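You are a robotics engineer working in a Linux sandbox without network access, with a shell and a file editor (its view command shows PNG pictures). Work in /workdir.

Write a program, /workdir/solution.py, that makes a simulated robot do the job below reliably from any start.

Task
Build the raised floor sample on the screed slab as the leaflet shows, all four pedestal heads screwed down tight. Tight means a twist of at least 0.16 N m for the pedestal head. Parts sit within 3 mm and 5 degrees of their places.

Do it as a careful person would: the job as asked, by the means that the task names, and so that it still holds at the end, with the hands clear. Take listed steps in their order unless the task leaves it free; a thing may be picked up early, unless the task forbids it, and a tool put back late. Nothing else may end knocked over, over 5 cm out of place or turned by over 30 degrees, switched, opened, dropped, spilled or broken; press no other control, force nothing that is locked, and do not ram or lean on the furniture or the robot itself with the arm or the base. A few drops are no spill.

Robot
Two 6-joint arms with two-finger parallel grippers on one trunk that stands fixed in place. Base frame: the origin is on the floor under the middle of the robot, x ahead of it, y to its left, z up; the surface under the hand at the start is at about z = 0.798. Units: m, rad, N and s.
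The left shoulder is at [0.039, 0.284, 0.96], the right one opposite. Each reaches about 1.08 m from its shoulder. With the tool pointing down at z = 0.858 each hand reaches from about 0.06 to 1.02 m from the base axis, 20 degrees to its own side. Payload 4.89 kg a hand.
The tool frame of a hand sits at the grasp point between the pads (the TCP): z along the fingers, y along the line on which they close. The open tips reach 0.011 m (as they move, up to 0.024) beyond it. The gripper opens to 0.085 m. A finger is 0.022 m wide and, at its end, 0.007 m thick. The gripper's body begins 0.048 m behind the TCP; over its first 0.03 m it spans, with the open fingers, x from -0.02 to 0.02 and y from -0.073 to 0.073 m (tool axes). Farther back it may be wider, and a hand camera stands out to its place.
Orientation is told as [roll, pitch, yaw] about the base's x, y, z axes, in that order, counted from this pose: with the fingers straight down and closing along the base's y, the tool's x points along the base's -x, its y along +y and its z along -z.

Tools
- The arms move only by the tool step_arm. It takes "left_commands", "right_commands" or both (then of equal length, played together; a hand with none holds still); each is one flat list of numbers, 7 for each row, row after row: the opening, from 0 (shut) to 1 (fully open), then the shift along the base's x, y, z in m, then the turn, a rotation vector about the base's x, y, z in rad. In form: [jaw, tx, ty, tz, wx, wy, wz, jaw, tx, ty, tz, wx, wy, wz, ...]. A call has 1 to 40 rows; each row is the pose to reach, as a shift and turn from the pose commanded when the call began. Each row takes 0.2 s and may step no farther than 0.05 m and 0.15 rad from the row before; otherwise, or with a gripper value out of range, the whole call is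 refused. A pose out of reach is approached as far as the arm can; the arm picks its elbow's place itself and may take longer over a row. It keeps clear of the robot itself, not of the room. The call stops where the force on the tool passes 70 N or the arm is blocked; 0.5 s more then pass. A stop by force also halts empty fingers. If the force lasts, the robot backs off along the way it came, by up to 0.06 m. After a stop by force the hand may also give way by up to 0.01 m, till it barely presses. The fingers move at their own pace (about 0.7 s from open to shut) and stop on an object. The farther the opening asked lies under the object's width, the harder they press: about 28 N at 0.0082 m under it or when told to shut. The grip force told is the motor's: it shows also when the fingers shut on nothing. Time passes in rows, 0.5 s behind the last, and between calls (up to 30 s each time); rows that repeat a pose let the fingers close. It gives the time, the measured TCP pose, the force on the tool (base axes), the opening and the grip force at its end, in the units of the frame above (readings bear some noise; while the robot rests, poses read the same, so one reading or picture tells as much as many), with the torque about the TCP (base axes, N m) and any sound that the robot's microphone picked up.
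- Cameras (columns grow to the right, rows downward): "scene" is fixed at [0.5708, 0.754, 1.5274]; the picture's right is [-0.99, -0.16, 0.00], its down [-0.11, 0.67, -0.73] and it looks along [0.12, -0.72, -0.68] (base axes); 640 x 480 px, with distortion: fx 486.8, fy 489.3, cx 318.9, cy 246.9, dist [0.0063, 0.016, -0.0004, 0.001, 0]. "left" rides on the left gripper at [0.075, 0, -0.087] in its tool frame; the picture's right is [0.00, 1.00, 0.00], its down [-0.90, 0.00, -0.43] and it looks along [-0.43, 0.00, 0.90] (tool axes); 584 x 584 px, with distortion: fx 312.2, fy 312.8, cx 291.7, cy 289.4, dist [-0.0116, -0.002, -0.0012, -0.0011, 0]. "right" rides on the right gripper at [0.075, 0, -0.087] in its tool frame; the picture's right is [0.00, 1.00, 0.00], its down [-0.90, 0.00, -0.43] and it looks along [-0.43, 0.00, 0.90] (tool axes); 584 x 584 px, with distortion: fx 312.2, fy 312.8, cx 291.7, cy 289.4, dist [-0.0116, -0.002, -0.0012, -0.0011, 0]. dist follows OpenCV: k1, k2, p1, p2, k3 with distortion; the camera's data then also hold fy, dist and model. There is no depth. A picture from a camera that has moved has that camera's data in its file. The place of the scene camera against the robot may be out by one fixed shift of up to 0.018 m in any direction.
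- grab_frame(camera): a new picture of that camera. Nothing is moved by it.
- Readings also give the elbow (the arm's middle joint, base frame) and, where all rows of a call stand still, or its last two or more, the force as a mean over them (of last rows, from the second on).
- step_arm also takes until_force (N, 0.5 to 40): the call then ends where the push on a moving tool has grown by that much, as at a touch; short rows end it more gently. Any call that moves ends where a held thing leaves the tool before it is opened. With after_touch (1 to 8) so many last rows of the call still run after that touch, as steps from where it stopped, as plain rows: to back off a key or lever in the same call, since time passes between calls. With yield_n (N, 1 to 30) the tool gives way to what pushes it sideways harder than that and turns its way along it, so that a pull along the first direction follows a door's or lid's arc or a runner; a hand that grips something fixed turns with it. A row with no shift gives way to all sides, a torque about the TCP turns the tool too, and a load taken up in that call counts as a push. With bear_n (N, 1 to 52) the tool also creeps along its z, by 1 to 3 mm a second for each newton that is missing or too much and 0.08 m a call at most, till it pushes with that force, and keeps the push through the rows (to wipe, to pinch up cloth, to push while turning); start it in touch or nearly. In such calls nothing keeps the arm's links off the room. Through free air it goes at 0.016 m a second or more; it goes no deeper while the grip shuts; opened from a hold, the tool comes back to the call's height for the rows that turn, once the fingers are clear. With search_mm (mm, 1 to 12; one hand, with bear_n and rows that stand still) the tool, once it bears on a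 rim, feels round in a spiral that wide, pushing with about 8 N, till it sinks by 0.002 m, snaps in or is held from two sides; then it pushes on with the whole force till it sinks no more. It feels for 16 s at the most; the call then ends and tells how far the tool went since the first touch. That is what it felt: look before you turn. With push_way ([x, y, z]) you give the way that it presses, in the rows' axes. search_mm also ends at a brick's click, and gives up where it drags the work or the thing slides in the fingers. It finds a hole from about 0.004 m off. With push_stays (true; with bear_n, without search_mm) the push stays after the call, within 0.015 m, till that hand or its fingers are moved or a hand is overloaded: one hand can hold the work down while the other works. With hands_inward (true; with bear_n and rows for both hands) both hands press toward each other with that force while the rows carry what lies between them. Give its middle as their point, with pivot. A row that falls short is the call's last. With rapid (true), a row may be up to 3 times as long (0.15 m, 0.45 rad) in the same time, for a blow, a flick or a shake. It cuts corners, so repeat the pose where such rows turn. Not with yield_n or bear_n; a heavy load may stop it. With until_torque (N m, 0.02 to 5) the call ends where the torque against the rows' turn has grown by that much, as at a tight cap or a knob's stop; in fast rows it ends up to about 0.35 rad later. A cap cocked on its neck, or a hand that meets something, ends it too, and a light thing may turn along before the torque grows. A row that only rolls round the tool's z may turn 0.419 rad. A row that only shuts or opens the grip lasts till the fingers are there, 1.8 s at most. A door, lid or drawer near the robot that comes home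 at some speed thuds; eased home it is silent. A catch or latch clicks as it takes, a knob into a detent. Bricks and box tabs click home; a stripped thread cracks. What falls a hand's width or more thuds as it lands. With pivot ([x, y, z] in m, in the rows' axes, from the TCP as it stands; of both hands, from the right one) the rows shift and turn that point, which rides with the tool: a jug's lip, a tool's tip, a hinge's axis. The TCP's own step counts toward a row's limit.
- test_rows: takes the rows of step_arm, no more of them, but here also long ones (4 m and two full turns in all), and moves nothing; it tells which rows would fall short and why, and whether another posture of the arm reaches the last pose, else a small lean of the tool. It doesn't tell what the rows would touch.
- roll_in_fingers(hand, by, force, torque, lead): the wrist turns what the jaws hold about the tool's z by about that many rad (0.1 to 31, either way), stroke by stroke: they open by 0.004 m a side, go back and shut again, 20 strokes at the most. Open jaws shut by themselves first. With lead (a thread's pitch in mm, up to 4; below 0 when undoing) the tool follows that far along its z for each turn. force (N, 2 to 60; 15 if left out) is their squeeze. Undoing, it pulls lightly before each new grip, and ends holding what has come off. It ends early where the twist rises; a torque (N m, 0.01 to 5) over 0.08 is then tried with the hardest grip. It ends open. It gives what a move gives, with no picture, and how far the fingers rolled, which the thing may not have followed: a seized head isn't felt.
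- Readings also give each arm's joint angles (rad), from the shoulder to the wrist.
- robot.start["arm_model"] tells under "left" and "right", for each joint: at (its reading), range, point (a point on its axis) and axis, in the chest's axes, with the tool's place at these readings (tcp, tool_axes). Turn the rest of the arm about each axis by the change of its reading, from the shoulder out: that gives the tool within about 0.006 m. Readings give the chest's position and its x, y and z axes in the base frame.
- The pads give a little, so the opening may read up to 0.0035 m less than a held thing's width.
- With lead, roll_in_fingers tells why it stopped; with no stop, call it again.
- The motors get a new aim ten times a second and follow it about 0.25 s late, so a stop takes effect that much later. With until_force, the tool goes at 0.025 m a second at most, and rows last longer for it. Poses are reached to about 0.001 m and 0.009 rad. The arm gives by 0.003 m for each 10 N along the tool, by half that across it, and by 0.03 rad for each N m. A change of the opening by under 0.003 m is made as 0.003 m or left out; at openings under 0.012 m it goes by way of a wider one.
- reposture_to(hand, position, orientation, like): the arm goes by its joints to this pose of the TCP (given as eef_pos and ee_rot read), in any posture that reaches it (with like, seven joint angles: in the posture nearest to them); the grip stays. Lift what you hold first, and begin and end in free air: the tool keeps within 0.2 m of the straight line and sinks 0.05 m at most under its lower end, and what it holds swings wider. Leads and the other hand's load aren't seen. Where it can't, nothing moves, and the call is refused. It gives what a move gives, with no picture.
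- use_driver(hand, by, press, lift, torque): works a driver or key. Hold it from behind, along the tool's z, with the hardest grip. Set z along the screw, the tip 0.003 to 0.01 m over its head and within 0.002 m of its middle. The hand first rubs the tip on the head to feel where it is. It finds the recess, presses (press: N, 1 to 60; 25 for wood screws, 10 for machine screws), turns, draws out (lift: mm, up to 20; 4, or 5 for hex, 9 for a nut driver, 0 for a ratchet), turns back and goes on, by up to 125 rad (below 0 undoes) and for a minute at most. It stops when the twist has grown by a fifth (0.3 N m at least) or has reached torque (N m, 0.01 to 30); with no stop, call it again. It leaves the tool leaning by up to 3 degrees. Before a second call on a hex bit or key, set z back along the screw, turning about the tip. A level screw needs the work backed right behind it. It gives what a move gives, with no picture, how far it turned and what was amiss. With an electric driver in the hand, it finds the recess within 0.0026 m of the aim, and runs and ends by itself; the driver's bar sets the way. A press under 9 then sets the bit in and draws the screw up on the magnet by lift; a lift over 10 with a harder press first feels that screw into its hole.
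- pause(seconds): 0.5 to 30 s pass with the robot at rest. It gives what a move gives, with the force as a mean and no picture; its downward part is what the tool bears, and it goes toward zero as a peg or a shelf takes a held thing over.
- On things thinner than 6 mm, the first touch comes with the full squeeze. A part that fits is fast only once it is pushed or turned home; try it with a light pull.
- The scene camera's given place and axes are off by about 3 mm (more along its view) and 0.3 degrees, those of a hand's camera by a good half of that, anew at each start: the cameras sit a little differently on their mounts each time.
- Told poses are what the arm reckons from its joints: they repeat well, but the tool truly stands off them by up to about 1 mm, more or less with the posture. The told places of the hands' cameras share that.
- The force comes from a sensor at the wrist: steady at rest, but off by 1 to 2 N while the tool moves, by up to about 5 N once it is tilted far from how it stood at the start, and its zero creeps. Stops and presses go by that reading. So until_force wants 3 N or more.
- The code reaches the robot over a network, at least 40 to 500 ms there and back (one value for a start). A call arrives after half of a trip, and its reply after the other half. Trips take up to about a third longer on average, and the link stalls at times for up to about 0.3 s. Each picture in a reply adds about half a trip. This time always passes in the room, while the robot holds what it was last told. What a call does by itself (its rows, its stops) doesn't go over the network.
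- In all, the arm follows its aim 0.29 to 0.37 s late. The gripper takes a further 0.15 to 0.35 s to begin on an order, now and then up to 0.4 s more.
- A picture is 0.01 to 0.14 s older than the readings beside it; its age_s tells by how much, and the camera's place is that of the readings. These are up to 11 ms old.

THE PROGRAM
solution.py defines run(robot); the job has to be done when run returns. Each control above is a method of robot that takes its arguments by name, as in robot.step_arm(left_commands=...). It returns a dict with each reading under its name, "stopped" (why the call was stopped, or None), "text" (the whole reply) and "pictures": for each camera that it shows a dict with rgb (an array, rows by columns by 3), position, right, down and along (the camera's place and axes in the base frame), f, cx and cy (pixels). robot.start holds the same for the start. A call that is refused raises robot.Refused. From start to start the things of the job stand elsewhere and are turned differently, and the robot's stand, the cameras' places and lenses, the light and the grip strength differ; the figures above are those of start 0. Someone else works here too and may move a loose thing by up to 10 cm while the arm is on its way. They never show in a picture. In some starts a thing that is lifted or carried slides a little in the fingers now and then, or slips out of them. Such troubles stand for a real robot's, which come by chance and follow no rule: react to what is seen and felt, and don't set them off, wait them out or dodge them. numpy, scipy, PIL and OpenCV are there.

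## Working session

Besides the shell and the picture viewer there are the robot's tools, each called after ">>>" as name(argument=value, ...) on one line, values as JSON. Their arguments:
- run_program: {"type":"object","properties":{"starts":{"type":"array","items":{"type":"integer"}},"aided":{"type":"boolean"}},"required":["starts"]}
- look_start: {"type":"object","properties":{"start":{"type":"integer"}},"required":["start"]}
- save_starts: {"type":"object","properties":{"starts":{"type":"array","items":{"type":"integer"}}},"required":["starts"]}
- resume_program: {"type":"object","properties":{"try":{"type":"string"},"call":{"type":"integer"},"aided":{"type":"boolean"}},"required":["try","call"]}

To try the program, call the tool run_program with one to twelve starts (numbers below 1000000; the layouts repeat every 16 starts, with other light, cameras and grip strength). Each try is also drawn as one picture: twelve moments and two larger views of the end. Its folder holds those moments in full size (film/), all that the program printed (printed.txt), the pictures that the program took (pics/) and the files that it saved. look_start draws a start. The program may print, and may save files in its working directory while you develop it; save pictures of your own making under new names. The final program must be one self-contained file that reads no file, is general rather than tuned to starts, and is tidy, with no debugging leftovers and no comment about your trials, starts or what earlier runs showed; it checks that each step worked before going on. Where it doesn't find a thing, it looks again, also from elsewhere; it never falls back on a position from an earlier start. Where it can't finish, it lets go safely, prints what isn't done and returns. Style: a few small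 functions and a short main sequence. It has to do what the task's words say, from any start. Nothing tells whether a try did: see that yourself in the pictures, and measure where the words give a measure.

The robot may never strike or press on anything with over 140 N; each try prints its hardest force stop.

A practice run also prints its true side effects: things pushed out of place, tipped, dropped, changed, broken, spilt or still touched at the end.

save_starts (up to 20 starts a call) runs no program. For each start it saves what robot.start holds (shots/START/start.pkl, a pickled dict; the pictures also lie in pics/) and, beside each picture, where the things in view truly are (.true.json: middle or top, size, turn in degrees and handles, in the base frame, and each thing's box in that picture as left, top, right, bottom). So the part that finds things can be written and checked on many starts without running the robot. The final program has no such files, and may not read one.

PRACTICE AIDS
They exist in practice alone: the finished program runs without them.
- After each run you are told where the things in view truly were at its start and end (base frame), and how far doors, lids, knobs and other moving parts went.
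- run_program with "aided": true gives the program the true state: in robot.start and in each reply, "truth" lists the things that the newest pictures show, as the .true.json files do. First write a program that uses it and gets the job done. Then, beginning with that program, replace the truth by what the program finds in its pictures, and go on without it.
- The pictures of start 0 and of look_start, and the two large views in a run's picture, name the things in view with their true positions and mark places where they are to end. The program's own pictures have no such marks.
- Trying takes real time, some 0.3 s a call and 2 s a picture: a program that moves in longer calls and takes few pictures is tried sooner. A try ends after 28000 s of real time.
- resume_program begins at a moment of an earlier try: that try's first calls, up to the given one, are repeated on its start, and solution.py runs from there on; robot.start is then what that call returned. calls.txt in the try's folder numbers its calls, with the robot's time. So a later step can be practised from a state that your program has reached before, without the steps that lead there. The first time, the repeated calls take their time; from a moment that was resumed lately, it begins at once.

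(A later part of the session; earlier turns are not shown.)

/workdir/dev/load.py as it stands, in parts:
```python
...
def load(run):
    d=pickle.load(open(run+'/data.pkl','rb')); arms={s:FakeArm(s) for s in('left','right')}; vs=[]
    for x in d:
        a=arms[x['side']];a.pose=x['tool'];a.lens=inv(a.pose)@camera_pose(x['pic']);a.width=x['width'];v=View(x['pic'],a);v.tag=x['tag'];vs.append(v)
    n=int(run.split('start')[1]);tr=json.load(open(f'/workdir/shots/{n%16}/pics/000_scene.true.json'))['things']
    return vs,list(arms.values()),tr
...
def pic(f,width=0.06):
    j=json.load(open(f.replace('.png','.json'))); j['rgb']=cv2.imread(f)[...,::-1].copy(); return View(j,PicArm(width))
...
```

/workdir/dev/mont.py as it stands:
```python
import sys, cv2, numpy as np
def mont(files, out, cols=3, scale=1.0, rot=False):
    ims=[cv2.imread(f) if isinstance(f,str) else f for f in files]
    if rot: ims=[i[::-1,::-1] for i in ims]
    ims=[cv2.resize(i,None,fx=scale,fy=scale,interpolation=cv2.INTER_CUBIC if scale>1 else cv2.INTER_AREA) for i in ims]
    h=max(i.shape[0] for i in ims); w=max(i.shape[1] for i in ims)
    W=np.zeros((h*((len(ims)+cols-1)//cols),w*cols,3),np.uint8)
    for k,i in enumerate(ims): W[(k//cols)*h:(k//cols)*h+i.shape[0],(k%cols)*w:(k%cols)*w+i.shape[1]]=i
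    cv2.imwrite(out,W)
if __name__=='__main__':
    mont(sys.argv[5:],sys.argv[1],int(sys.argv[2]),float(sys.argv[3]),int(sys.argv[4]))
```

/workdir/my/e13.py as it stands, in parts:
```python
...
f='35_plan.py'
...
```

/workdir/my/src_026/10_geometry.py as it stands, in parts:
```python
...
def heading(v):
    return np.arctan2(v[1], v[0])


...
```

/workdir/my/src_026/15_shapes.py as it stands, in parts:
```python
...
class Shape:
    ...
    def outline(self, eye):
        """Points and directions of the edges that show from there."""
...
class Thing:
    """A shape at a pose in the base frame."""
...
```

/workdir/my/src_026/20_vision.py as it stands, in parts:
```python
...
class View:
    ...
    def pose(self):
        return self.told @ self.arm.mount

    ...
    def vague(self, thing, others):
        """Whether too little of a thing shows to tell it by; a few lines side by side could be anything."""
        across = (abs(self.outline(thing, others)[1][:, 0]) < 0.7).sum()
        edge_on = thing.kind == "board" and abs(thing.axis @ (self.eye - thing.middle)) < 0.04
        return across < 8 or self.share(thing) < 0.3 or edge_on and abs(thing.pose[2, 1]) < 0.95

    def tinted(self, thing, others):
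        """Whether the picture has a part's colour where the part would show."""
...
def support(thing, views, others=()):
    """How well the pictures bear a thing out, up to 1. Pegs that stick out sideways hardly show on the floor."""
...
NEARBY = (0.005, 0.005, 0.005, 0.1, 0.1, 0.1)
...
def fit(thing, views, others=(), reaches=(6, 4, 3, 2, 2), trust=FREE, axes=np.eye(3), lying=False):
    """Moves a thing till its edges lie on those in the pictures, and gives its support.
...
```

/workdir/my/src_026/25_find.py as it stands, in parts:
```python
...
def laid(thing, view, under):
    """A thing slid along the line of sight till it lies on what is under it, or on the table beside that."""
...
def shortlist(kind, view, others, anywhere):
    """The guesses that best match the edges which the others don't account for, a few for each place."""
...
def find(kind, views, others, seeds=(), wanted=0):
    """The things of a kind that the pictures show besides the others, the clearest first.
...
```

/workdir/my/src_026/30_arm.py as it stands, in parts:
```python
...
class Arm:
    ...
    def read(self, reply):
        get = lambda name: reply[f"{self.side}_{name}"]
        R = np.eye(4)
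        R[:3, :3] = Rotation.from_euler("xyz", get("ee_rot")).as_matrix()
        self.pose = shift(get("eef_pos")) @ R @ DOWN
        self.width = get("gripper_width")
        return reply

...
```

View /workdir/runs/027_start110/film.png

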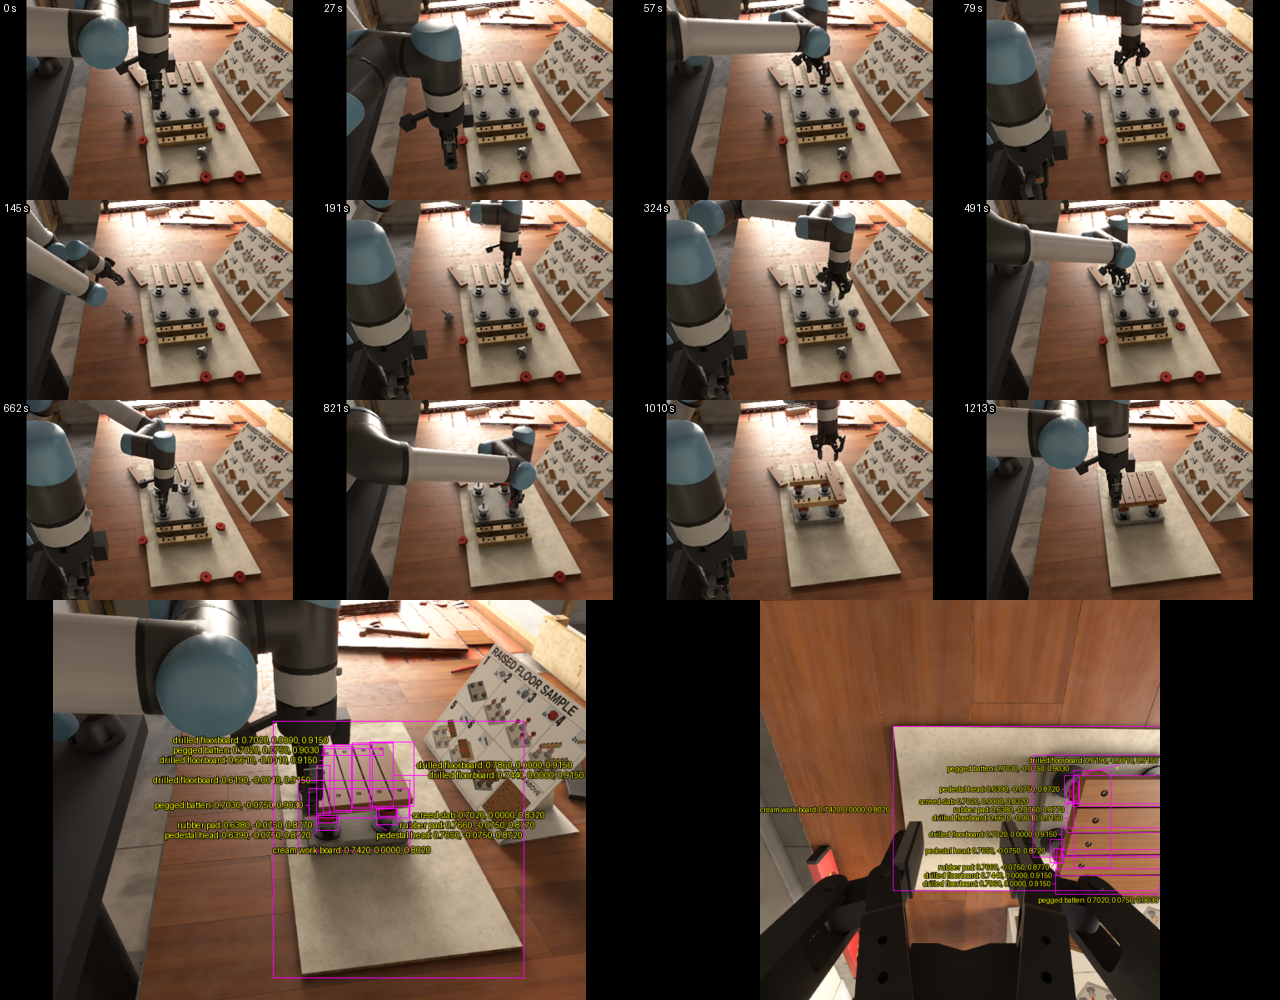

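```bash
cd /workdir; ls runs/027_start110 runs/027_start110/film; cat runs/027_start110/printed.txt
```

```text
runs/027_start110:
calls.txt
film
film.png
pics
printed.txt
solution.py

runs/027_start110/film:
00_0s.png
01_27s.png
02_57s.png
03_79s.png
04_145s.png
05_191s.png
06_324s.png
07_491s.png
08_662s.png
09_821s.png
10_1010s.png
11_1213s.png
Snag: the fingers missed the board
Snag: the board has slipped out
The floor sample is built.
```

>>> run_program(starts=[113,114,115,116,117,118])

```text
start 113: the program ran to its end; ended at 1176 s after 389 calls; force stops 0; side effects: none; picture: runs/028_start113/film.png
truly, at the start (base frame, m): rubber pad middle [0.59, -0.258, 0.809], turned 111.0 degrees; rubber pad middle [0.765, -0.337, 0.811], turned 147.0 degrees; rubber pad middle [0.591, -0.163, 0.81], turned 32.0 degrees; rubber pad middle [0.843, -0.285, 0.813], turned -45.0 degrees; pegged batten middle [0.752, -0.106, 0.826], turned -90.0 degrees; pegged batten middle [0.752, -0.162, 0.826], turned -90.0 degrees; drilled floorboard middle [0.637, 0.302, 0.814], turned -90.0 degrees; drilled floorboard middle [0.706, 0.302, 0.814], turned -90.0 degrees; drilled floorboard middle [0.775, 0.302, 0.814], turned -90.0 degrees; drilled floorboard middle [0.844, 0.302, 0.814], turned -90.0 degrees; drilled floorboard middle [0.936, 0.369, 0.814], turned 101.0 degrees; pedestal head middle [0.704, -0.235, 0.829], turned 25.0 degrees; pedestal head middle [0.94, -0.194, 0.829], turned 129.0 degrees; pedestal head middle [0.962, -0.269, 0.829], turned -40.0 degrees; pedestal head middle [0.958, 0.051, 0.829], turned -102.0 degrees; screed slab middle [0.752, 0.05, 0.832], turned -90.0 degrees
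truly, at the end (base frame, m): rubber pad middle [0.814, -0.025, 0.877], turned 99.0 degrees; rubber pad middle [0.689, -0.025, 0.877], turned 160.0 degrees; rubber pad middle [0.814, 0.125, 0.877], turned 31.0 degrees; rubber pad middle [0.689, 0.125, 0.877], turned -45.0 degrees; pegged batten middle [0.752, 0.125, 0.903], turned -90.0 degrees; pegged batten middle [0.752, -0.024, 0.903], turned -90.0 degrees; drilled floorboard middle [0.71, 0.051, 0.915], turned -90.0 degrees; drilled floorboard middle [0.752, 0.05, 0.915], turned -90.0 degrees; drilled floorboard middle [0.669, 0.051, 0.915], turned -90.0 degrees; drilled floorboard middle [0.794, 0.05, 0.915], turned -90.0 degrees; drilled floorboard middle [0.836, 0.05, 0.915], turned 90.0 degrees; pedestal head middle [0.688, -0.025, 0.872], turned -81.0 degrees; pedestal head middle [0.814, 0.125, 0.872], turned 103.0 degrees; pedestal head middle [0.688, 0.125, 0.872], turned -7.0 degrees; pedestal head middle [0.814, -0.025, 0.872], turned -69.0 degrees; screed slab middle [0.751, 0.05, 0.832], turned -90.0 degrees
The floor sample is built.

start 114: the program ran to its end; ended at 1162 s after 401 calls; force stops 0; side effects: none; picture: runs/028_start114/film.png
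truly, at the start (base frame, m): rubber pad middle [0.633, -0.433, 0.812], turned -46.0 degrees; rubber pad middle [0.708, -0.415, 0.813], turned -73.0 degrees; rubber pad middle [0.942, -0.442, 0.809], turned -128.0 degrees; rubber pad middle [0.917, -0.199, 0.813], turned -93.0 degrees; pegged batten middle [0.752, -0.206, 0.826], turned -90.0 degrees; pegged batten middle [0.68, -0.257, 0.826], turned -94.0 degrees; drilled floorboard middle [0.623, 0.216, 0.814], turned 89.0 degrees; drilled floorboard middle [0.706, 0.202, 0.814], turned -90.0 degrees; drilled floorboard middle [0.775, 0.202, 0.814], turned -90.0 degrees; drilled floorboard middle [0.844, 0.202, 0.814], turned -90.0 degrees; drilled floorboard middle [0.913, 0.202, 0.814], turned -91.0 degrees; pedestal head middle [0.777, -0.401, 0.829], turned 93.0 degrees; pedestal head middle [0.619, -0.317, 0.829], turned -62.0 degrees; pedestal head middle [0.947, -0.367, 0.829], turned -53.0 degrees; pedestal head middle [0.863, -0.357, 0.829], turned -97.0 degrees; screed slab middle [0.752, -0.05, 0.832], turned -90.0 degrees
truly, at the end (base frame, m): rubber pad middle [0.689, 0.025, 0.877], turned -62.0 degrees; rubber pad middle [0.689, -0.125, 0.877], turned -112.0 degrees; rubber pad middle [0.814, 0.026, 0.877], turned -88.0 degrees; pegged batten middle [0.752, 0.025, 0.903], turned -90.0 degrees; pegged batten middle [0.753, -0.125, 0.903], turned -90.0 degrees; drilled floorboard middle [0.837, -0.049, 0.915], turned 90.0 degrees; drilled floorboard middle [0.795, -0.049, 0.915], turned -90.0 degrees; drilled floorboard middle [0.711, -0.05, 0.915], turned -90.0 degrees; drilled floorboard middle [0.753, -0.05, 0.915], turned -90.0 degrees; drilled floorboard middle [0.669, -0.05, 0.915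], turned -90.0 degrees; pedestal head middle [0.689, -0.125, 0.872], turned -57.0 degrees; pedestal head middle [0.815, 0.025, 0.872], turned -85.0 degrees; pedestal head middle [0.689, 0.025, 0.872], turned -139.0 degrees; screed slab middle [0.752, -0.05, 0.832], turned -90.0 degrees; cream work board middle [0.792, -0.05, 0.802], turned -90.0 degrees
The floor sample is built.

start 115: the program ran to its end; ended at 1209 s after 437 calls; force stops 0; side effects: none; picture: runs/028_start115/film.png
truly, at the start (base frame, m): rubber pad middle [0.495, -0.045, 0.811], turned -41.0 degrees; rubber pad middle [0.576, -0.209, 0.813], turned -63.0 degrees; rubber pad middle [0.64, -0.12, 0.813], turned -176.0 degrees; rubber pad middle [0.841, 0.081, 0.813], turned 70.0 degrees; pegged batten middle [0.652, -0.006, 0.826], turned -90.0 degrees; pegged batten middle [0.652, -0.062, 0.826], turned -90.0 degrees; drilled floorboard middle [0.537, 0.402, 0.814], turned -90.0 degrees; drilled floorboard middle [0.606, 0.402, 0.814], turned -90.0 degrees; drilled floorboard middle [0.675, 0.402, 0.814], turned -90.0 degrees; drilled floorboard middle [0.744, 0.402, 0.814], turned -90.0 degrees; drilled floorboard middle [0.813, 0.402, 0.814], turned -91.0 degrees; pedestal head middle [0.858, -0.18, 0.829], turned 150.0 degrees; pedestal head middle [0.42, -0.192, 0.82], turned -164.0 degrees; pedestal head middle [0.702, -0.126, 0.834], turned -90.0 degrees; pedestal head middle [0.841, -0.091, 0.829], turned 173.0 degrees; screed slab middle [0.652, 0.15, 0.832], turned -90.0 degrees
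truly, at the end (base frame, m): rubber pad middle [0.589, 0.075, 0.877], turned -58.0 degrees; rubber pad middle [0.714, 0.076, 0.877], turned -59.0 degrees; pegged batten middle [0.652, 0.076, 0.903], turned -90.0 degrees; pegged batten middle [0.652, 0.226, 0.903], turned -90.0 degrees; drilled floorboard middle [0.736, 0.151, 0.915], turned -90.0 degrees; drilled floorboard middle [0.694, 0.151, 0.915], turned -90.0 degrees; drilled floorboard middle [0.653, 0.151, 0.915], turned -90.0 degrees; drilled floorboard middle [0.61, 0.151, 0.915], turned -90.0 degrees; drilled floorboard middle [0.569, 0.151, 0.915], turned -90.0 degrees; pedestal head middle [0.589, 0.225, 0.872], turned 152.0 degrees; pedestal head middle [0.715, 0.075, 0.872], turned -81.0 degrees; pedestal head middle [0.589, 0.075, 0.872], turned -131.0 degrees; screed slab middle [0.652, 0.15, 0.832], turned -90.0 degrees; cream work board middle [0.692, 0.15, 0.802], turned -90.0 degrees
Snag: the slab isn't to be seen
Snag: the slab isn't to be seen
Snag: the slab isn't to be seen
The floor sample is built.

start 116: the program ran to its end; ended at 1055 s after 348 calls; force stops 0; side effects: none; picture: runs/028_start116/film.png
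truly, at the start (base frame, m): rubber pad middle [0.744, -0.351, 0.804], turned -86.0 degrees; rubber pad middle [0.848, -0.298, 0.813], turned 36.0 degrees; rubber pad middle [0.535, -0.348, 0.809], turned -25.0 degrees; rubber pad middle [0.78, -0.274, 0.813], turned -8.0 degrees; pegged batten middle [0.841, 0.021, 0.826], turned 171.0 degrees; pegged batten middle [0.652, -0.162, 0.826], turned -90.0 degrees; drilled floorboard middle [0.488, 0.0, 0.812], turned -77.0 degrees; drilled floorboard middle [0.606, 0.302, 0.814], turned -90.0 degrees; drilled floorboard middle [0.675, 0.302, 0.814], turned -90.0 degrees; drilled floorboard middle [0.744, 0.302, 0.814], turned -90.0 degrees; drilled floorboard middle [0.853, 0.391, 0.814], turned -123.0 degrees; pedestal head middle [0.501, -0.196, 0.829], turned 3.0 degrees; pedestal head middle [0.807, -0.184, 0.829], turned -58.0 degrees; pedestal head middle [0.702, -0.226, 0.834], turned -90.0 degrees; pedestal head middle [0.643, -0.317, 0.829], turned 140.0 degrees; screed slab middle [0.652, 0.05, 0.832], turned -90.0 degrees
truly, at the end (base frame, m): rubber pad middle [0.588, -0.025, 0.877], turned -92.0 degrees; rubber pad middle [0.714, -0.026, 0.877], turned 35.0 degrees; rubber pad middle [0.589, 0.124, 0.877], turned -30.0 degrees; rubber pad middle [0.715, 0.124, 0.877], turned -16.0 degrees; pegged batten middle [0.651, -0.025, 0.903], turned 90.0 degrees; pegged batten middle [0.652, 0.125, 0.903], turned -90.0 degrees; drilled floorboard middle [0.568, 0.05, 0.915], turned -90.0 degrees; drilled floorboard middle [0.693, 0.05, 0.915], turned -90.0 degrees; drilled floorboard middle [0.652, 0.05, 0.915], turned -90.0 degrees; drilled floorboard middle [0.61, 0.051, 0.915], turned -90.0 degrees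; drilled floorboard middle [0.735, 0.05, 0.915], turned -90.0 degrees; pedestal head middle [0.714, -0.026, 0.872], turned 102.0 degrees; pedestal head middle [0.588, -0.025, 0.872], turned -107.0 degrees; pedestal head middle [0.715, 0.124, 0.872], turned -79.0 degrees; pedestal head middle [0.589, 0.125, 0.872], turned -140.0 degrees; screed slab middle [0.651, 0.05, 0.832], turned -90.0 degrees
The floor sample is built.

start 117: the program ran to its end; ended at 1179 s after 372 calls; force stops 0; side effects: none; picture: runs/028_start117/film.png
truly, at the start (base frame, m): rubber pad middle [0.502, -0.349, 0.804], turned 176.0 degrees; rubber pad middle [0.719, -0.244, 0.813], turned 78.0 degrees; rubber pad middle [0.66, -0.323, 0.813], turned 6.0 degrees; rubber pad middle [0.774, 0.0, 0.813], turned -76.0 degrees; pegged batten middle [0.602, -0.106, 0.826], turned -90.0 degrees; pegged batten middle [0.602, -0.162, 0.826], turned -90.0 degrees; drilled floorboard middle [0.487, 0.302, 0.814], turned -90.0 degrees; drilled floorboard middle [0.557, 0.385, 0.814], turned -91.0 degrees; drilled floorboard middle [0.629, 0.353, 0.814], turned 83.0 degrees; drilled floorboard middle [0.694, 0.302, 0.814], turned -90.0 degrees; drilled floorboard middle [0.796, 0.364, 0.814], turned -100.0 degrees; pedestal head middle [0.452, 0.02, 0.829], turned -13.0 degrees; pedestal head middle [0.826, -0.238, 0.829], turned 68.0 degrees; pedestal head middle [0.764, -0.125, 0.829], turned -79.0 degrees; pedestal head middle [0.747, -0.343, 0.82], turned -70.0 degrees; screed slab middle [0.602, 0.05, 0.832], turned -90.0 degrees
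truly, at the end (base frame, m): rubber pad middle [0.54, -0.026, 0.877], turned 168.0 degrees; rubber pad middle [0.538, 0.124, 0.877], turned 86.0 degrees; rubber pad middle [0.664, -0.025, 0.877], turned 3.0 degrees; rubber pad middle [0.664, 0.126, 0.877], turned -77.0 degrees; pegged batten middle [0.601, 0.125, 0.903], turned -90.0 degrees; pegged batten middle [0.602, -0.025, 0.903], turned -90.0 degrees; drilled floorboard middle [0.601, 0.05, 0.915], turned -90.0 degrees; drilled floorboard middle [0.643, 0.05, 0.915], turned -90.0 degrees; drilled floorboard middle [0.518, 0.049, 0.915], turned 90.0 degrees; drilled floorboard middle [0.56, 0.05, 0.915], turned -90.0 degrees; drilled floorboard middle [0.685, 0.051, 0.915], turned -90.0 degrees; pedestal head middle [0.664, 0.125, 0.872], turned -39.0 degrees; pedestal head middle [0.665, -0.025, 0.872], turned 77.0 degrees; pedestal head middle [0.539, -0.025, 0.872], turned -68.0 degrees; pedestal head middle [0.538, 0.125, 0.872], turned -62.0 degrees; screed slab middle [0.602, 0.05, 0.832], turned -90.0 degrees
The floor sample is built.

start 118: the program ran to its end; ended at 1234 s after 391 calls; force stops 0; side effects: none; picture: runs/028_start118/film.png
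truly, at the start (base frame, m): rubber pad middle [0.9, -0.386, 0.811], turned 178.0 degrees; rubber pad middle [0.872, -0.33, 0.813], turned 95.0 degrees; rubber pad middle [0.95, -0.128, 0.813], turned 61.0 degrees; rubber pad middle [0.926, -0.043, 0.813], turned -107.0 degrees; pegged batten middle [0.628, -0.336, 0.826], turned 92.0 degrees; pegged batten middle [0.752, -0.212, 0.826], turned -90.0 degrees; drilled floorboard middle [0.617, 0.281, 0.814], turned 72.0 degrees; drilled floorboard middle [0.706, 0.252, 0.814], turned -90.0 degrees; drilled floorboard middle [0.775, 0.252, 0.814], turned -90.0 degrees; drilled floorboard middle [0.844, 0.252, 0.814], turned -90.0 degrees; drilled floorboard middle [0.917, 0.119, 0.814], turned 85.0 degrees; pedestal head middle [0.973, -0.368, 0.829], turned -153.0 degrees; pedestal head middle [0.525, -0.14, 0.816], turned 96.0 degrees; pedestal head middle [0.49, -0.177, 0.82], turned -35.0 degrees; pedestal head middle [0.917, -0.271, 0.829], turned 47.0 degrees; screed slab middle [0.752, 0.0, 0.832], turned -90.0 degrees
truly, at the end (base frame, m): rubber pad middle [0.814, -0.075, 0.877], turned -166.0 degrees; rubber pad middle [0.688, 0.075, 0.877], turned 63.0 degrees; rubber pad middle [0.688, -0.076, 0.877], turned -115.0 degrees; pegged batten middle [0.752, 0.075, 0.903], turned 90.0 degrees; pegged batten middle [0.752, -0.075, 0.903], turned -91.0 degrees; drilled floorboard middle [0.836, -0.001, 0.915], turned 90.0 degrees; drilled floorboard middle [0.794, 0.0, 0.915], turned -90.0 degrees; drilled floorboard middle [0.71, 0.001, 0.915], turned -90.0 degrees; drilled floorboard middle [0.752, -0.001, 0.915], turned -91.0 degrees; drilled floorboard middle [0.668, 0.001, 0.915], turned 90.0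 degrees; pedestal head middle [0.689, 0.075, 0.872], turned -139.0 degrees; pedestal head middle [0.688, -0.075, 0.872], turned -155.0 degrees; pedestal head middle [0.814, -0.075, 0.872], turned 45.0 degrees; screed slab middle [0.751, 0.0, 0.832], turned -90.0 degrees; cream work board middle [0.792, 0.0, 0.802], turned -90.0 degrees
The floor sample is built.
```

```bash
cd /workdir; cat dev/load.py; head -40 runs/028_start115/calls.txt | tr '\n' ';'; ls runs/028_start115/pics/*.png | sed -n 4,15p; python - <<'E'
exec(open('/workdir/dev/load.py').read())
import glob
fs=sorted(glob.glob('/workdir/runs/028_start115/pics/*.png'))[3:15]
mont(fs,'/workdir/my/m1.png',4,0.6,True)
E
```

```text
import sys,glob,pickle,json,time,re
sys.path.insert(0,'/workdir/dev')
from mont import mont
for f in sorted(glob.glob('/workdir/src/*.py')): exec(compile(open(f).read(),f,'exec'))
class FakeArm:
    def __init__(s,side): s.side=side; s.mount=np.eye(4)
def load(run):
    d=pickle.load(open(run+'/data.pkl','rb')); arms={s:FakeArm(s) for s in('left','right')}; vs=[]
    for x in d:
        a=arms[x['side']];a.pose=x['tool'];a.lens=inv(a.pose)@camera_pose(x['pic']);a.width=x['width'];v=View(x['pic'],a);v.tag=x['tag'];vs.append(v)
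    n=int(run.split('start')[1]);tr=json.load(open(f'/workdir/shots/{n%16}/pics/000_scene.true.json'))['things']
    return vs,list(arms.values()),tr
def draw(v,things,scale=1,col=(0,255,0)):
    im=cv2.resize(np.clip(v.image,0,255).astype(np.uint8)[...,::-1],None,fx=scale,fy=scale,interpolation=cv2.INTER_CUBIC)
    for t in things:
        P=t.shape.points if t.kind=='hand' else v.outline(t,things)[0]
        if len(P):
            for p in v.project(place(t.pose,P)):
                if abs(p).max()<2000: cv2.circle(im,(int((p[0]+.5)*scale),int((p[1]+.5)*scale)),1,col if t.kind!='hand' else (255,255,0),-1)
    return im
RUNS=sorted(glob.glob('/workdir/runs/00[67]_*'),key=lambda r:int(r.split('start')[1])%16)

LENS=np.array([[0,-.9027,-.4302,.0752],[1,0,0,0],[0,-.4302,.9027,-.0866],[0,0,0,1.]])
class PicArm:
    def __init__(s,width): s.mount=np.eye(4); s.width=width; s.lens=LENS
def pic(f,width=0.06):
    j=json.load(open(f.replace('.png','.json'))); j['rgb']=cv2.imread(f)[...,::-1].copy(); return View(j,PicArm(width))
def picfile(run,call):
    run='/workdir/runs/'+run
    calls=[int(l[1:].split()[0]) for l in open(run+'/log.txt') if '  snap' in l]
    files=[f for f in sorted(glob.glob(run+'/pics/*t.png'),key=lambda f:int(f.split('/')[-1].split('_')[0])) if '/000_' not in f]
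    return files[calls.index(call)]
1 3.9 s step_arm;2 6.1 s step_arm;3 6.1 s grab_frame;4 8.6 s step_arm;5 8.7 s grab_frame;6 10.9 s step_arm;7 11.0 s grab_frame;8 13.1 s step_arm;9 13.2 s grab_frame;10 15.6 s step_arm;11 15.7 s grab_frame;12 17.6 s step_arm;13 17.7 s grab_frame;14 21.6 s step_arm;15 25.0 s step_arm;16 25.1 s grab_frame;17 27.6 s step_arm;18 27.6 s grab_frame;19 29.7 s step_arm;20 29.8 s grab_frame;21 31.9 s step_arm;22 31.9 s grab_frame;23 34.4 s step_arm;24 34.5 s grab_frame;25 36.4 s step_arm;26 36.4 s grab_frame;27 41.6 s step_arm;28 45.4 s step_arm;29 45.5 s grab_frame;30 48.0 s step_arm;31 48.1 s grab_frame;32 50.1 s step_arm;33 50.2 s grab_frame;34 52.3 s step_arm;35 52.3 s grab_frame;36 54.8 s step_arm;37 54.9 s grab_frame;38 56.8 s step_arm;39 56.8 s grab_frame;40 61.1 s step_arm;runs/028_start115/pics/004_left.png
runs/028_start115/pics/006_left.png
runs/028_start115/pics/008_left.png
runs/028_start115/pics/011_left.png
runs/028_start115/pics/013_left.png
runs/028_start115/pics/015_left.png
runs/028_start115/pics/019_right.png
runs/028_start115/pics/022_right.png
runs/028_start115/pics/024_right.png
runs/028_start115/pics/026_right.png
runs/028_start115/pics/029_right.png
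runs/028_start115/pics/031_right.png
```

View /workdir/my/m1.png

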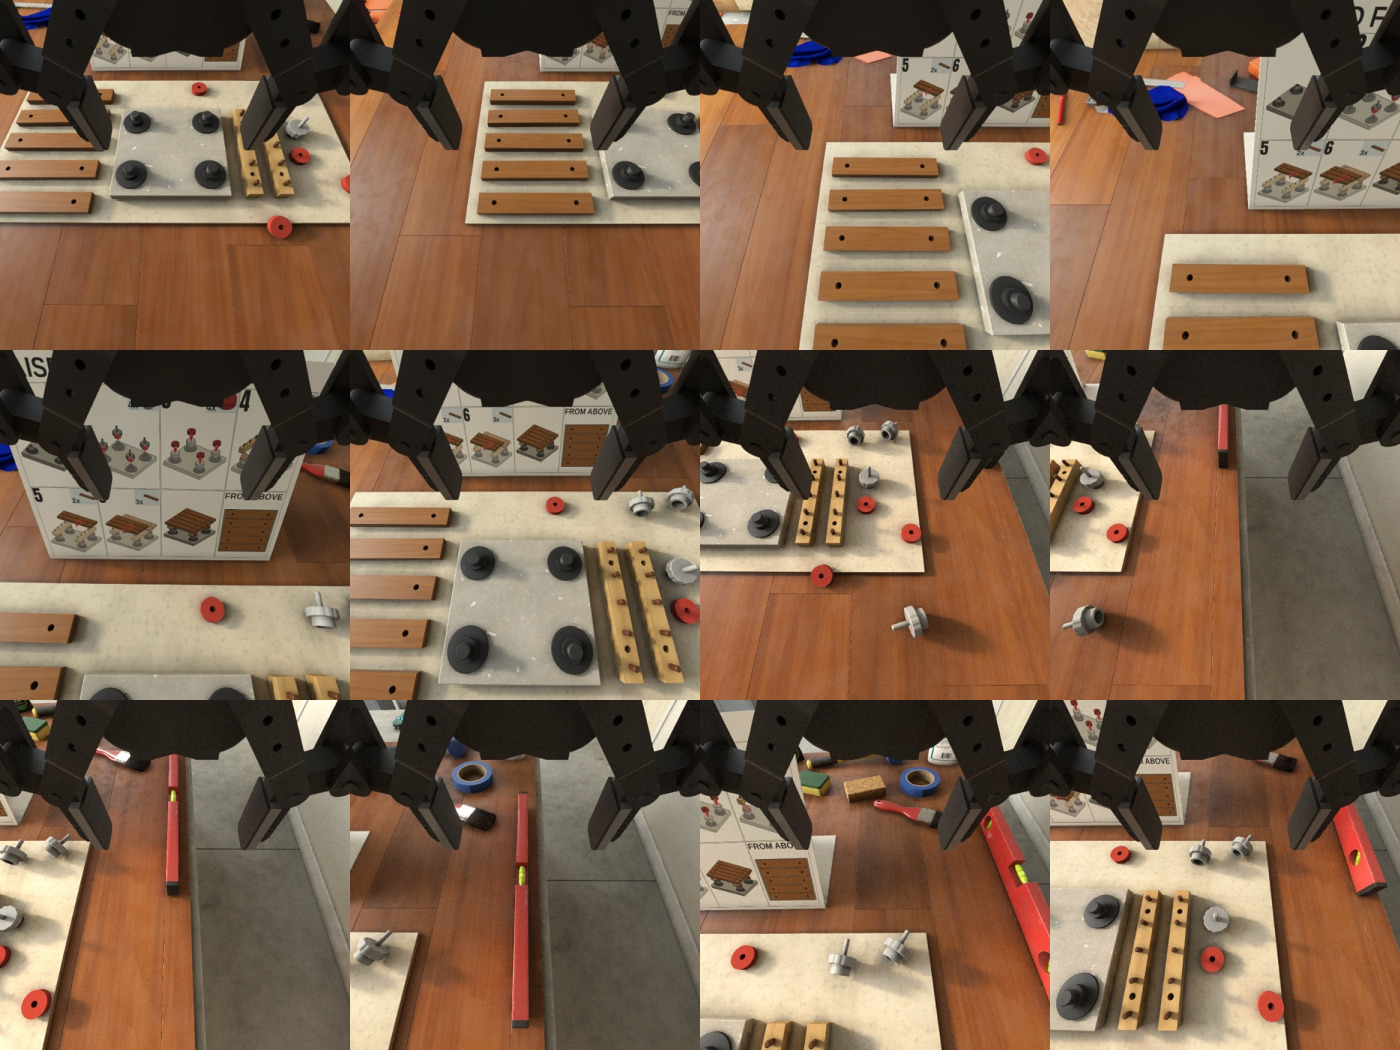

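```bash
cd /workdir; cat > dev/t17.py <<'E'
exec(open('/workdir/dev/load.py').read())
run=sys.argv[1]; k=int(sys.argv[2])
fs=[f for f in sorted(glob.glob(f'/workdir/runs/{run}/pics/*t.png'),key=lambda f:int(f.split('/')[-1].split('_')[0])) if '/000_' not in f][12*k:12*k+12]
views=[pic(f,0.085) for f in fs]
print([ (np.round(t.middle,3),round(t.merit,2)) for t in find('slab',views,[])])
for i,v in enumerate(views):
    for g in shortlist('slab',v,[],False):
        for t in laid(g,v,[]):
            m=fit(t,[v],[],(5,3,2),NEARBY,lying=True)
            if m>0.2:
                u=Thing('slab',t.pose); m2=fit(u,views,[],lying=True)
                print(i,np.round(t.middle,3),round(g.merit,2),round(m,2),round(m2,2),np.round(u.middle,3),v.tinted(u,[]),v.vague(u,[]),[round(support(u,[w]),2) for w in views if len(w.outline(u)[0])])
E
for k in 0 1 3; do python dev/t17.py 028_start115 $k; done
```

```text
[]
0 [0.645 0.145 0.832] 0.29 0.37 0.3 [0.647 0.147 0.831] True False [np.float64(0.43), np.float64(0.4), np.float64(0.31), np.float64(0.25), np.float64(0.1), np.float64(0.3), np.float64(0.22), np.float64(0.0), np.float64(0.1)]
5 [0.649 0.145 0.832] 0.2 0.23 0.46 [0.65  0.147 0.831] True False [np.float64(0.46), np.float64(0.62), np.float64(0.61), np.float64(0.7), np.float64(0.58), np.float64(0.41), np.float64(0.51), np.float64(0.09), np.float64(0.23)]
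5 [0.648 0.144 0.833] 0.19 0.23 0.33 [0.649 0.146 0.833] True False [np.float64(0.37), np.float64(0.28), np.float64(0.26), np.float64(0.24), np.float64(0.37), np.float64(0.34), np.float64(0.49), np.float64(0.11), np.float64(0.22)]
5 [0.523 0.146 0.833] 0.14 0.21 0.14 [0.524 0.146 0.833] True False [np.float64(0.13), np.float64(0.07), np.float64(0.19), np.float64(0.21), np.float64(0.21), np.float64(0.01)]
[]
0 [0.646 0.139 0.834] 0.18 0.22 0.17 [0.646 0.14  0.834] True False [np.float64(0.25), np.float64(0.12), np.float64(0.15), np.float64(0.19), np.float64(0.1), np.float64(0.21), np.float64(0.27), np.float64(0.55), np.float64(0.1), np.float64(-0.16), np.float64(0.06), np.float64(0.15)]
4 [0.651 0.141 0.831] 0.19 0.24 0.25 [0.651 0.143 0.83 ] True False [np.float64(0.23), np.float64(0.31), np.float64(0.3), np.float64(0.3), np.float64(0.31), np.float64(0.26), np.float64(0.18), np.float64(0.1), np.float64(0.11), np.float64(0.26), np.float64(0.21), np.float64(0.25)]
5 [0.649 0.141 0.831] 0.23 0.25 0.27 [0.65  0.143 0.831] True False [np.float64(0.3), np.float64(0.32), np.float64(0.33), np.float64(0.32), np.float64(0.24), np.float64(0.32), np.float64(0.25), np.float64(0.35), np.float64(0.18), np.float64(0.13), np.float64(0.13), np.float64(0.27)]
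5 [0.649 0.141 0.83 ] 0.21 0.24 0.26 [0.65  0.143 0.829] True False [np.float64(0.3), np.float64(0.33), np.float64(0.35), np.float64(0.27), np.float64(0.27), np.float64(0.3), np.float64(0.23), np.float64(0.15), np.float64(0.14), np.float64(0.24), np.float64(0.12), np.float64(0.25)]
10 [0.653 0.141 0.832] 0.22 0.26 0.22 [0.652 0.142 0.831] True False [np.float64(0.16), np.float64(0.25), np.float64(0.21), np.float64(0.15), np.float64(0.29), np.float64(0.23), np.float64(0.12), np.float64(0.47), np.float64(0.38), np.float64(0.28), np.float64(0.24), np.float64(0.21)]
11 [0.65  0.142 0.829] 0.18 0.23 0.26 [0.651 0.144 0.829] True False [np.float64(0.27), np.float64(0.36), np.float64(0.33), np.float64(0.32), np.float64(0.32), np.float64(0.28), np.float64(0.2), np.float64(0.14), np.float64(0.11), np.float64(0.19), np.float64(0.19), np.float64(0.26)]
[(array([0.65 , 0.149, 0.83 ]), np.float64(0.52))]
1 [0.645 0.148 0.832] 0.4 0.44 0.27 [0.646 0.148 0.832] True False [np.float64(0.39), np.float64(0.5), np.float64(0.29), np.float64(0.36), np.float64(0.02), np.float64(0.23), np.float64(0.21), np.float64(-0.07), np.float64(-0.04), np.float64(0.08)]
2 [0.648 0.15  0.831] 0.29 0.5 0.52 [0.65  0.149 0.83 ] True False [np.float64(0.55), np.float64(0.61), np.float64(0.65), np.float64(0.69), np.float64(0.82), np.float64(0.5), np.float64(0.47), np.float64(0.38), np.float64(0.1), np.float64(0.27)]
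2 [0.775 0.149 0.829] 0.15 0.23 0.17 [0.776 0.149 0.829] True False [np.float64(0.06), np.float64(0.25), np.float64(0.27), np.float64(0.08), np.float64(0.13), np.float64(0.24), np.float64(0.1), np.float64(0.01), np.float64(-0.08), np.float64(0.1), np.float64(0.16)]
11 [0.651 0.141 0.83 ] 0.18 0.25 0.25 [0.651 0.142 0.829] True False [np.float64(0.14), np.float64(0.33), np.float64(0.28), np.float64(0.41), np.float64(0.33), np.float64(0.21), np.float64(0.2), np.float64(0.47), np.float64(0.25), np.float64(0.27)]
```

```bash
cd /workdir; nproc; cat > dev/t18.py <<'E'
exec(open('/workdir/dev/load.py').read())
cv2.setNumThreads(1)
from multiprocessing import Pool
def truth(n):
    for f in glob.glob(f'/workdir/shots/{n%16}/pics/*.true.json'):
        for t in json.load(open(f))['things']:
            if 'slab' in t['name']: return np.array(t['middle'])
def files(run):
    return [f for f in sorted(glob.glob(run+'/pics/*t.png'),key=lambda f:int(f.split('/')[-1].split('_')[0])) if '/000_' not in f]
def job(a):
    run,k=a
    views=[pic(f,0.085) for f in files(run)[12*k:12*k+12]]
    t0=time.process_time()
    s=find('slab',views,[]) if 'locate_slab' not in globals() else [x for x in [locate_slab(views)] if x]
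    tr=truth(int(run.split('start')[1]))
    if not s: return (run[14:],k,0,None,0,0)
    m=s[0].middle
    if tr is None: tr=np.array([np.round((m[0]-.002)/.05)*.05+.002,np.round(m[1]/.05)*.05,0])
    return (run[14:],k,round(float(s[0].merit),2),np.round(1000*(m-tr)[:2],1).tolist(),round(float(np.degrees(heading(s[0].pose[:3,0]))),1),round(time.process_time()-t0,1))
if __name__=='__main__':
    jobs=[(r,0) for r in sorted(glob.glob('/workdir/runs/0*')) if r[14:17] in '010 013 014 015 016 017 018 019 026 027 028'.split() or r[14:17]>'028']+[('/workdir/runs/028_start115',k) for k in (1,2,3)]
    with Pool(int(sys.argv[1])) as p: R=p.map(job,jobs,1)
    R.sort(key=lambda r:r[2])
    print(len(R),'merits',np.percentile([r[2] for r in R],[0,5,10,25,50,100]),'time',np.mean([r[5] for r in R]))
    for r in R[:12]: print(r)
    print('worst errors')
    for r in sorted((r for r in R if r[3]),key=lambda r:-np.hypot(*r[3]))[:6]: print(r)
E
python - <<'E'
import json;print(json.load(open('/workdir/shots/0/pics/000_scene.true.json'))['things'][-2:])
E
time OMP_NUM_THREADS=1 python dev/t18.py $(nproc)
```

```text
2
[{'name': 'pedestal head', 'centre': [0.901, -0.307, 0.829], 'size': [0.044, 0.044, 0.054], 'yaw': -20.0, 'tilt': 90, 'foot_top_z': [0.807, 0.851], 'box': [248, 142, 269, 160]}, {'name': 'screed slab', 'centre': [0.752, 0.05, 0.832], 'size': [0.224, 0.212, 0.05], 'yaw': -90.0, 'tilt': 0, 'foot_top_z': [0.807, 0.857], 'box': [222, 212, 346, 304]}]multiprocessing.pool.RemoteTraceback: 
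"""
Traceback (most recent call last):
  File "/workdir/dev/t18.py", line 15, in job
    tr=truth(int(run.split('start')[1]))
  File "/workdir/dev/t18.py", line 7, in truth
    if 'slab' in t['name']: return np.array(t['middle'])
                                            ~^^^^^^^^^^
KeyError: 'middle'
"""

The above exception was the direct cause of the following exception:

Traceback (most recent call last):
  File "/workdir/dev/t18.py", line 22, in <module>
    with Pool(int(sys.argv[1])) as p: R=p.map(job,jobs,1)
                                        ~~~~~^^^^^^^^^^^^
KeyError: 'middle'

real	1m35.928s
user	3m2.600s
sys	0m4.438s
```

```bash
cd /workdir; sed -i "s/t\['middle'\]/t['centre']/" dev/t18.py; time OMP_NUM_THREADS=1 python dev/t18.py 2
```

```text
75 merits [0.    0.381 0.43  0.48  0.53  0.62 ] time 1.9026666666666665
('028_start115', 0, 0, None, 0, 0)
('028_start115', 1, 0, None, 0, 0)
('028_start115', 2, 0, None, 0, 0)
('010_start40', 0, 0.36, [-4.4, -4.0], -0.2, 1.6)
('015_start72', 0, 0.39, [-2.0, -2.4], 0.6, 1.3)
('015_start71', 0, 0.41, [-1.4, 0.1], 0.2, 1.5)
('018_start91', 0, 0.41, [-0.8, -0.9], -0.7, 2.1)
('013_start56', 0, 0.43, [-2.4, -1.6], -0.0, 1.5)
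('014_start64', 0, 0.43, [2.1, -1.5], 0.1, 2.2)
('010_start46', 0, 0.44, [-0.3, -0.6], -0.1, 2.1)
('014_start68', 0, 0.44, [0.9, -1.9], 0.2, 1.6)
('018_start92', 0, 0.44, [-0.3, 0.1], -0.2, 2.2)
worst errors
('010_start40', 0, 0.36, [-4.4, -4.0], -0.2, 1.6)
('027_start108', 0, 0.5, [-2.0, -5.6], -0.1, 2.3)
('010_start63', 0, 0.48, [-5.2, -1.5], 0.0, 2.1)
('015_start73', 0, 0.54, [-1.7, -4.2], -0.0, 2.2)
('010_start44', 0, 0.57, [-3.7, -2.3], -0.0, 2.0)
('027_start109', 0, 0.5, [2.9, 2.5], 0.2, 1.5)
real	1m33.432s
user	3m0.822s
sys	0m3.633s
```

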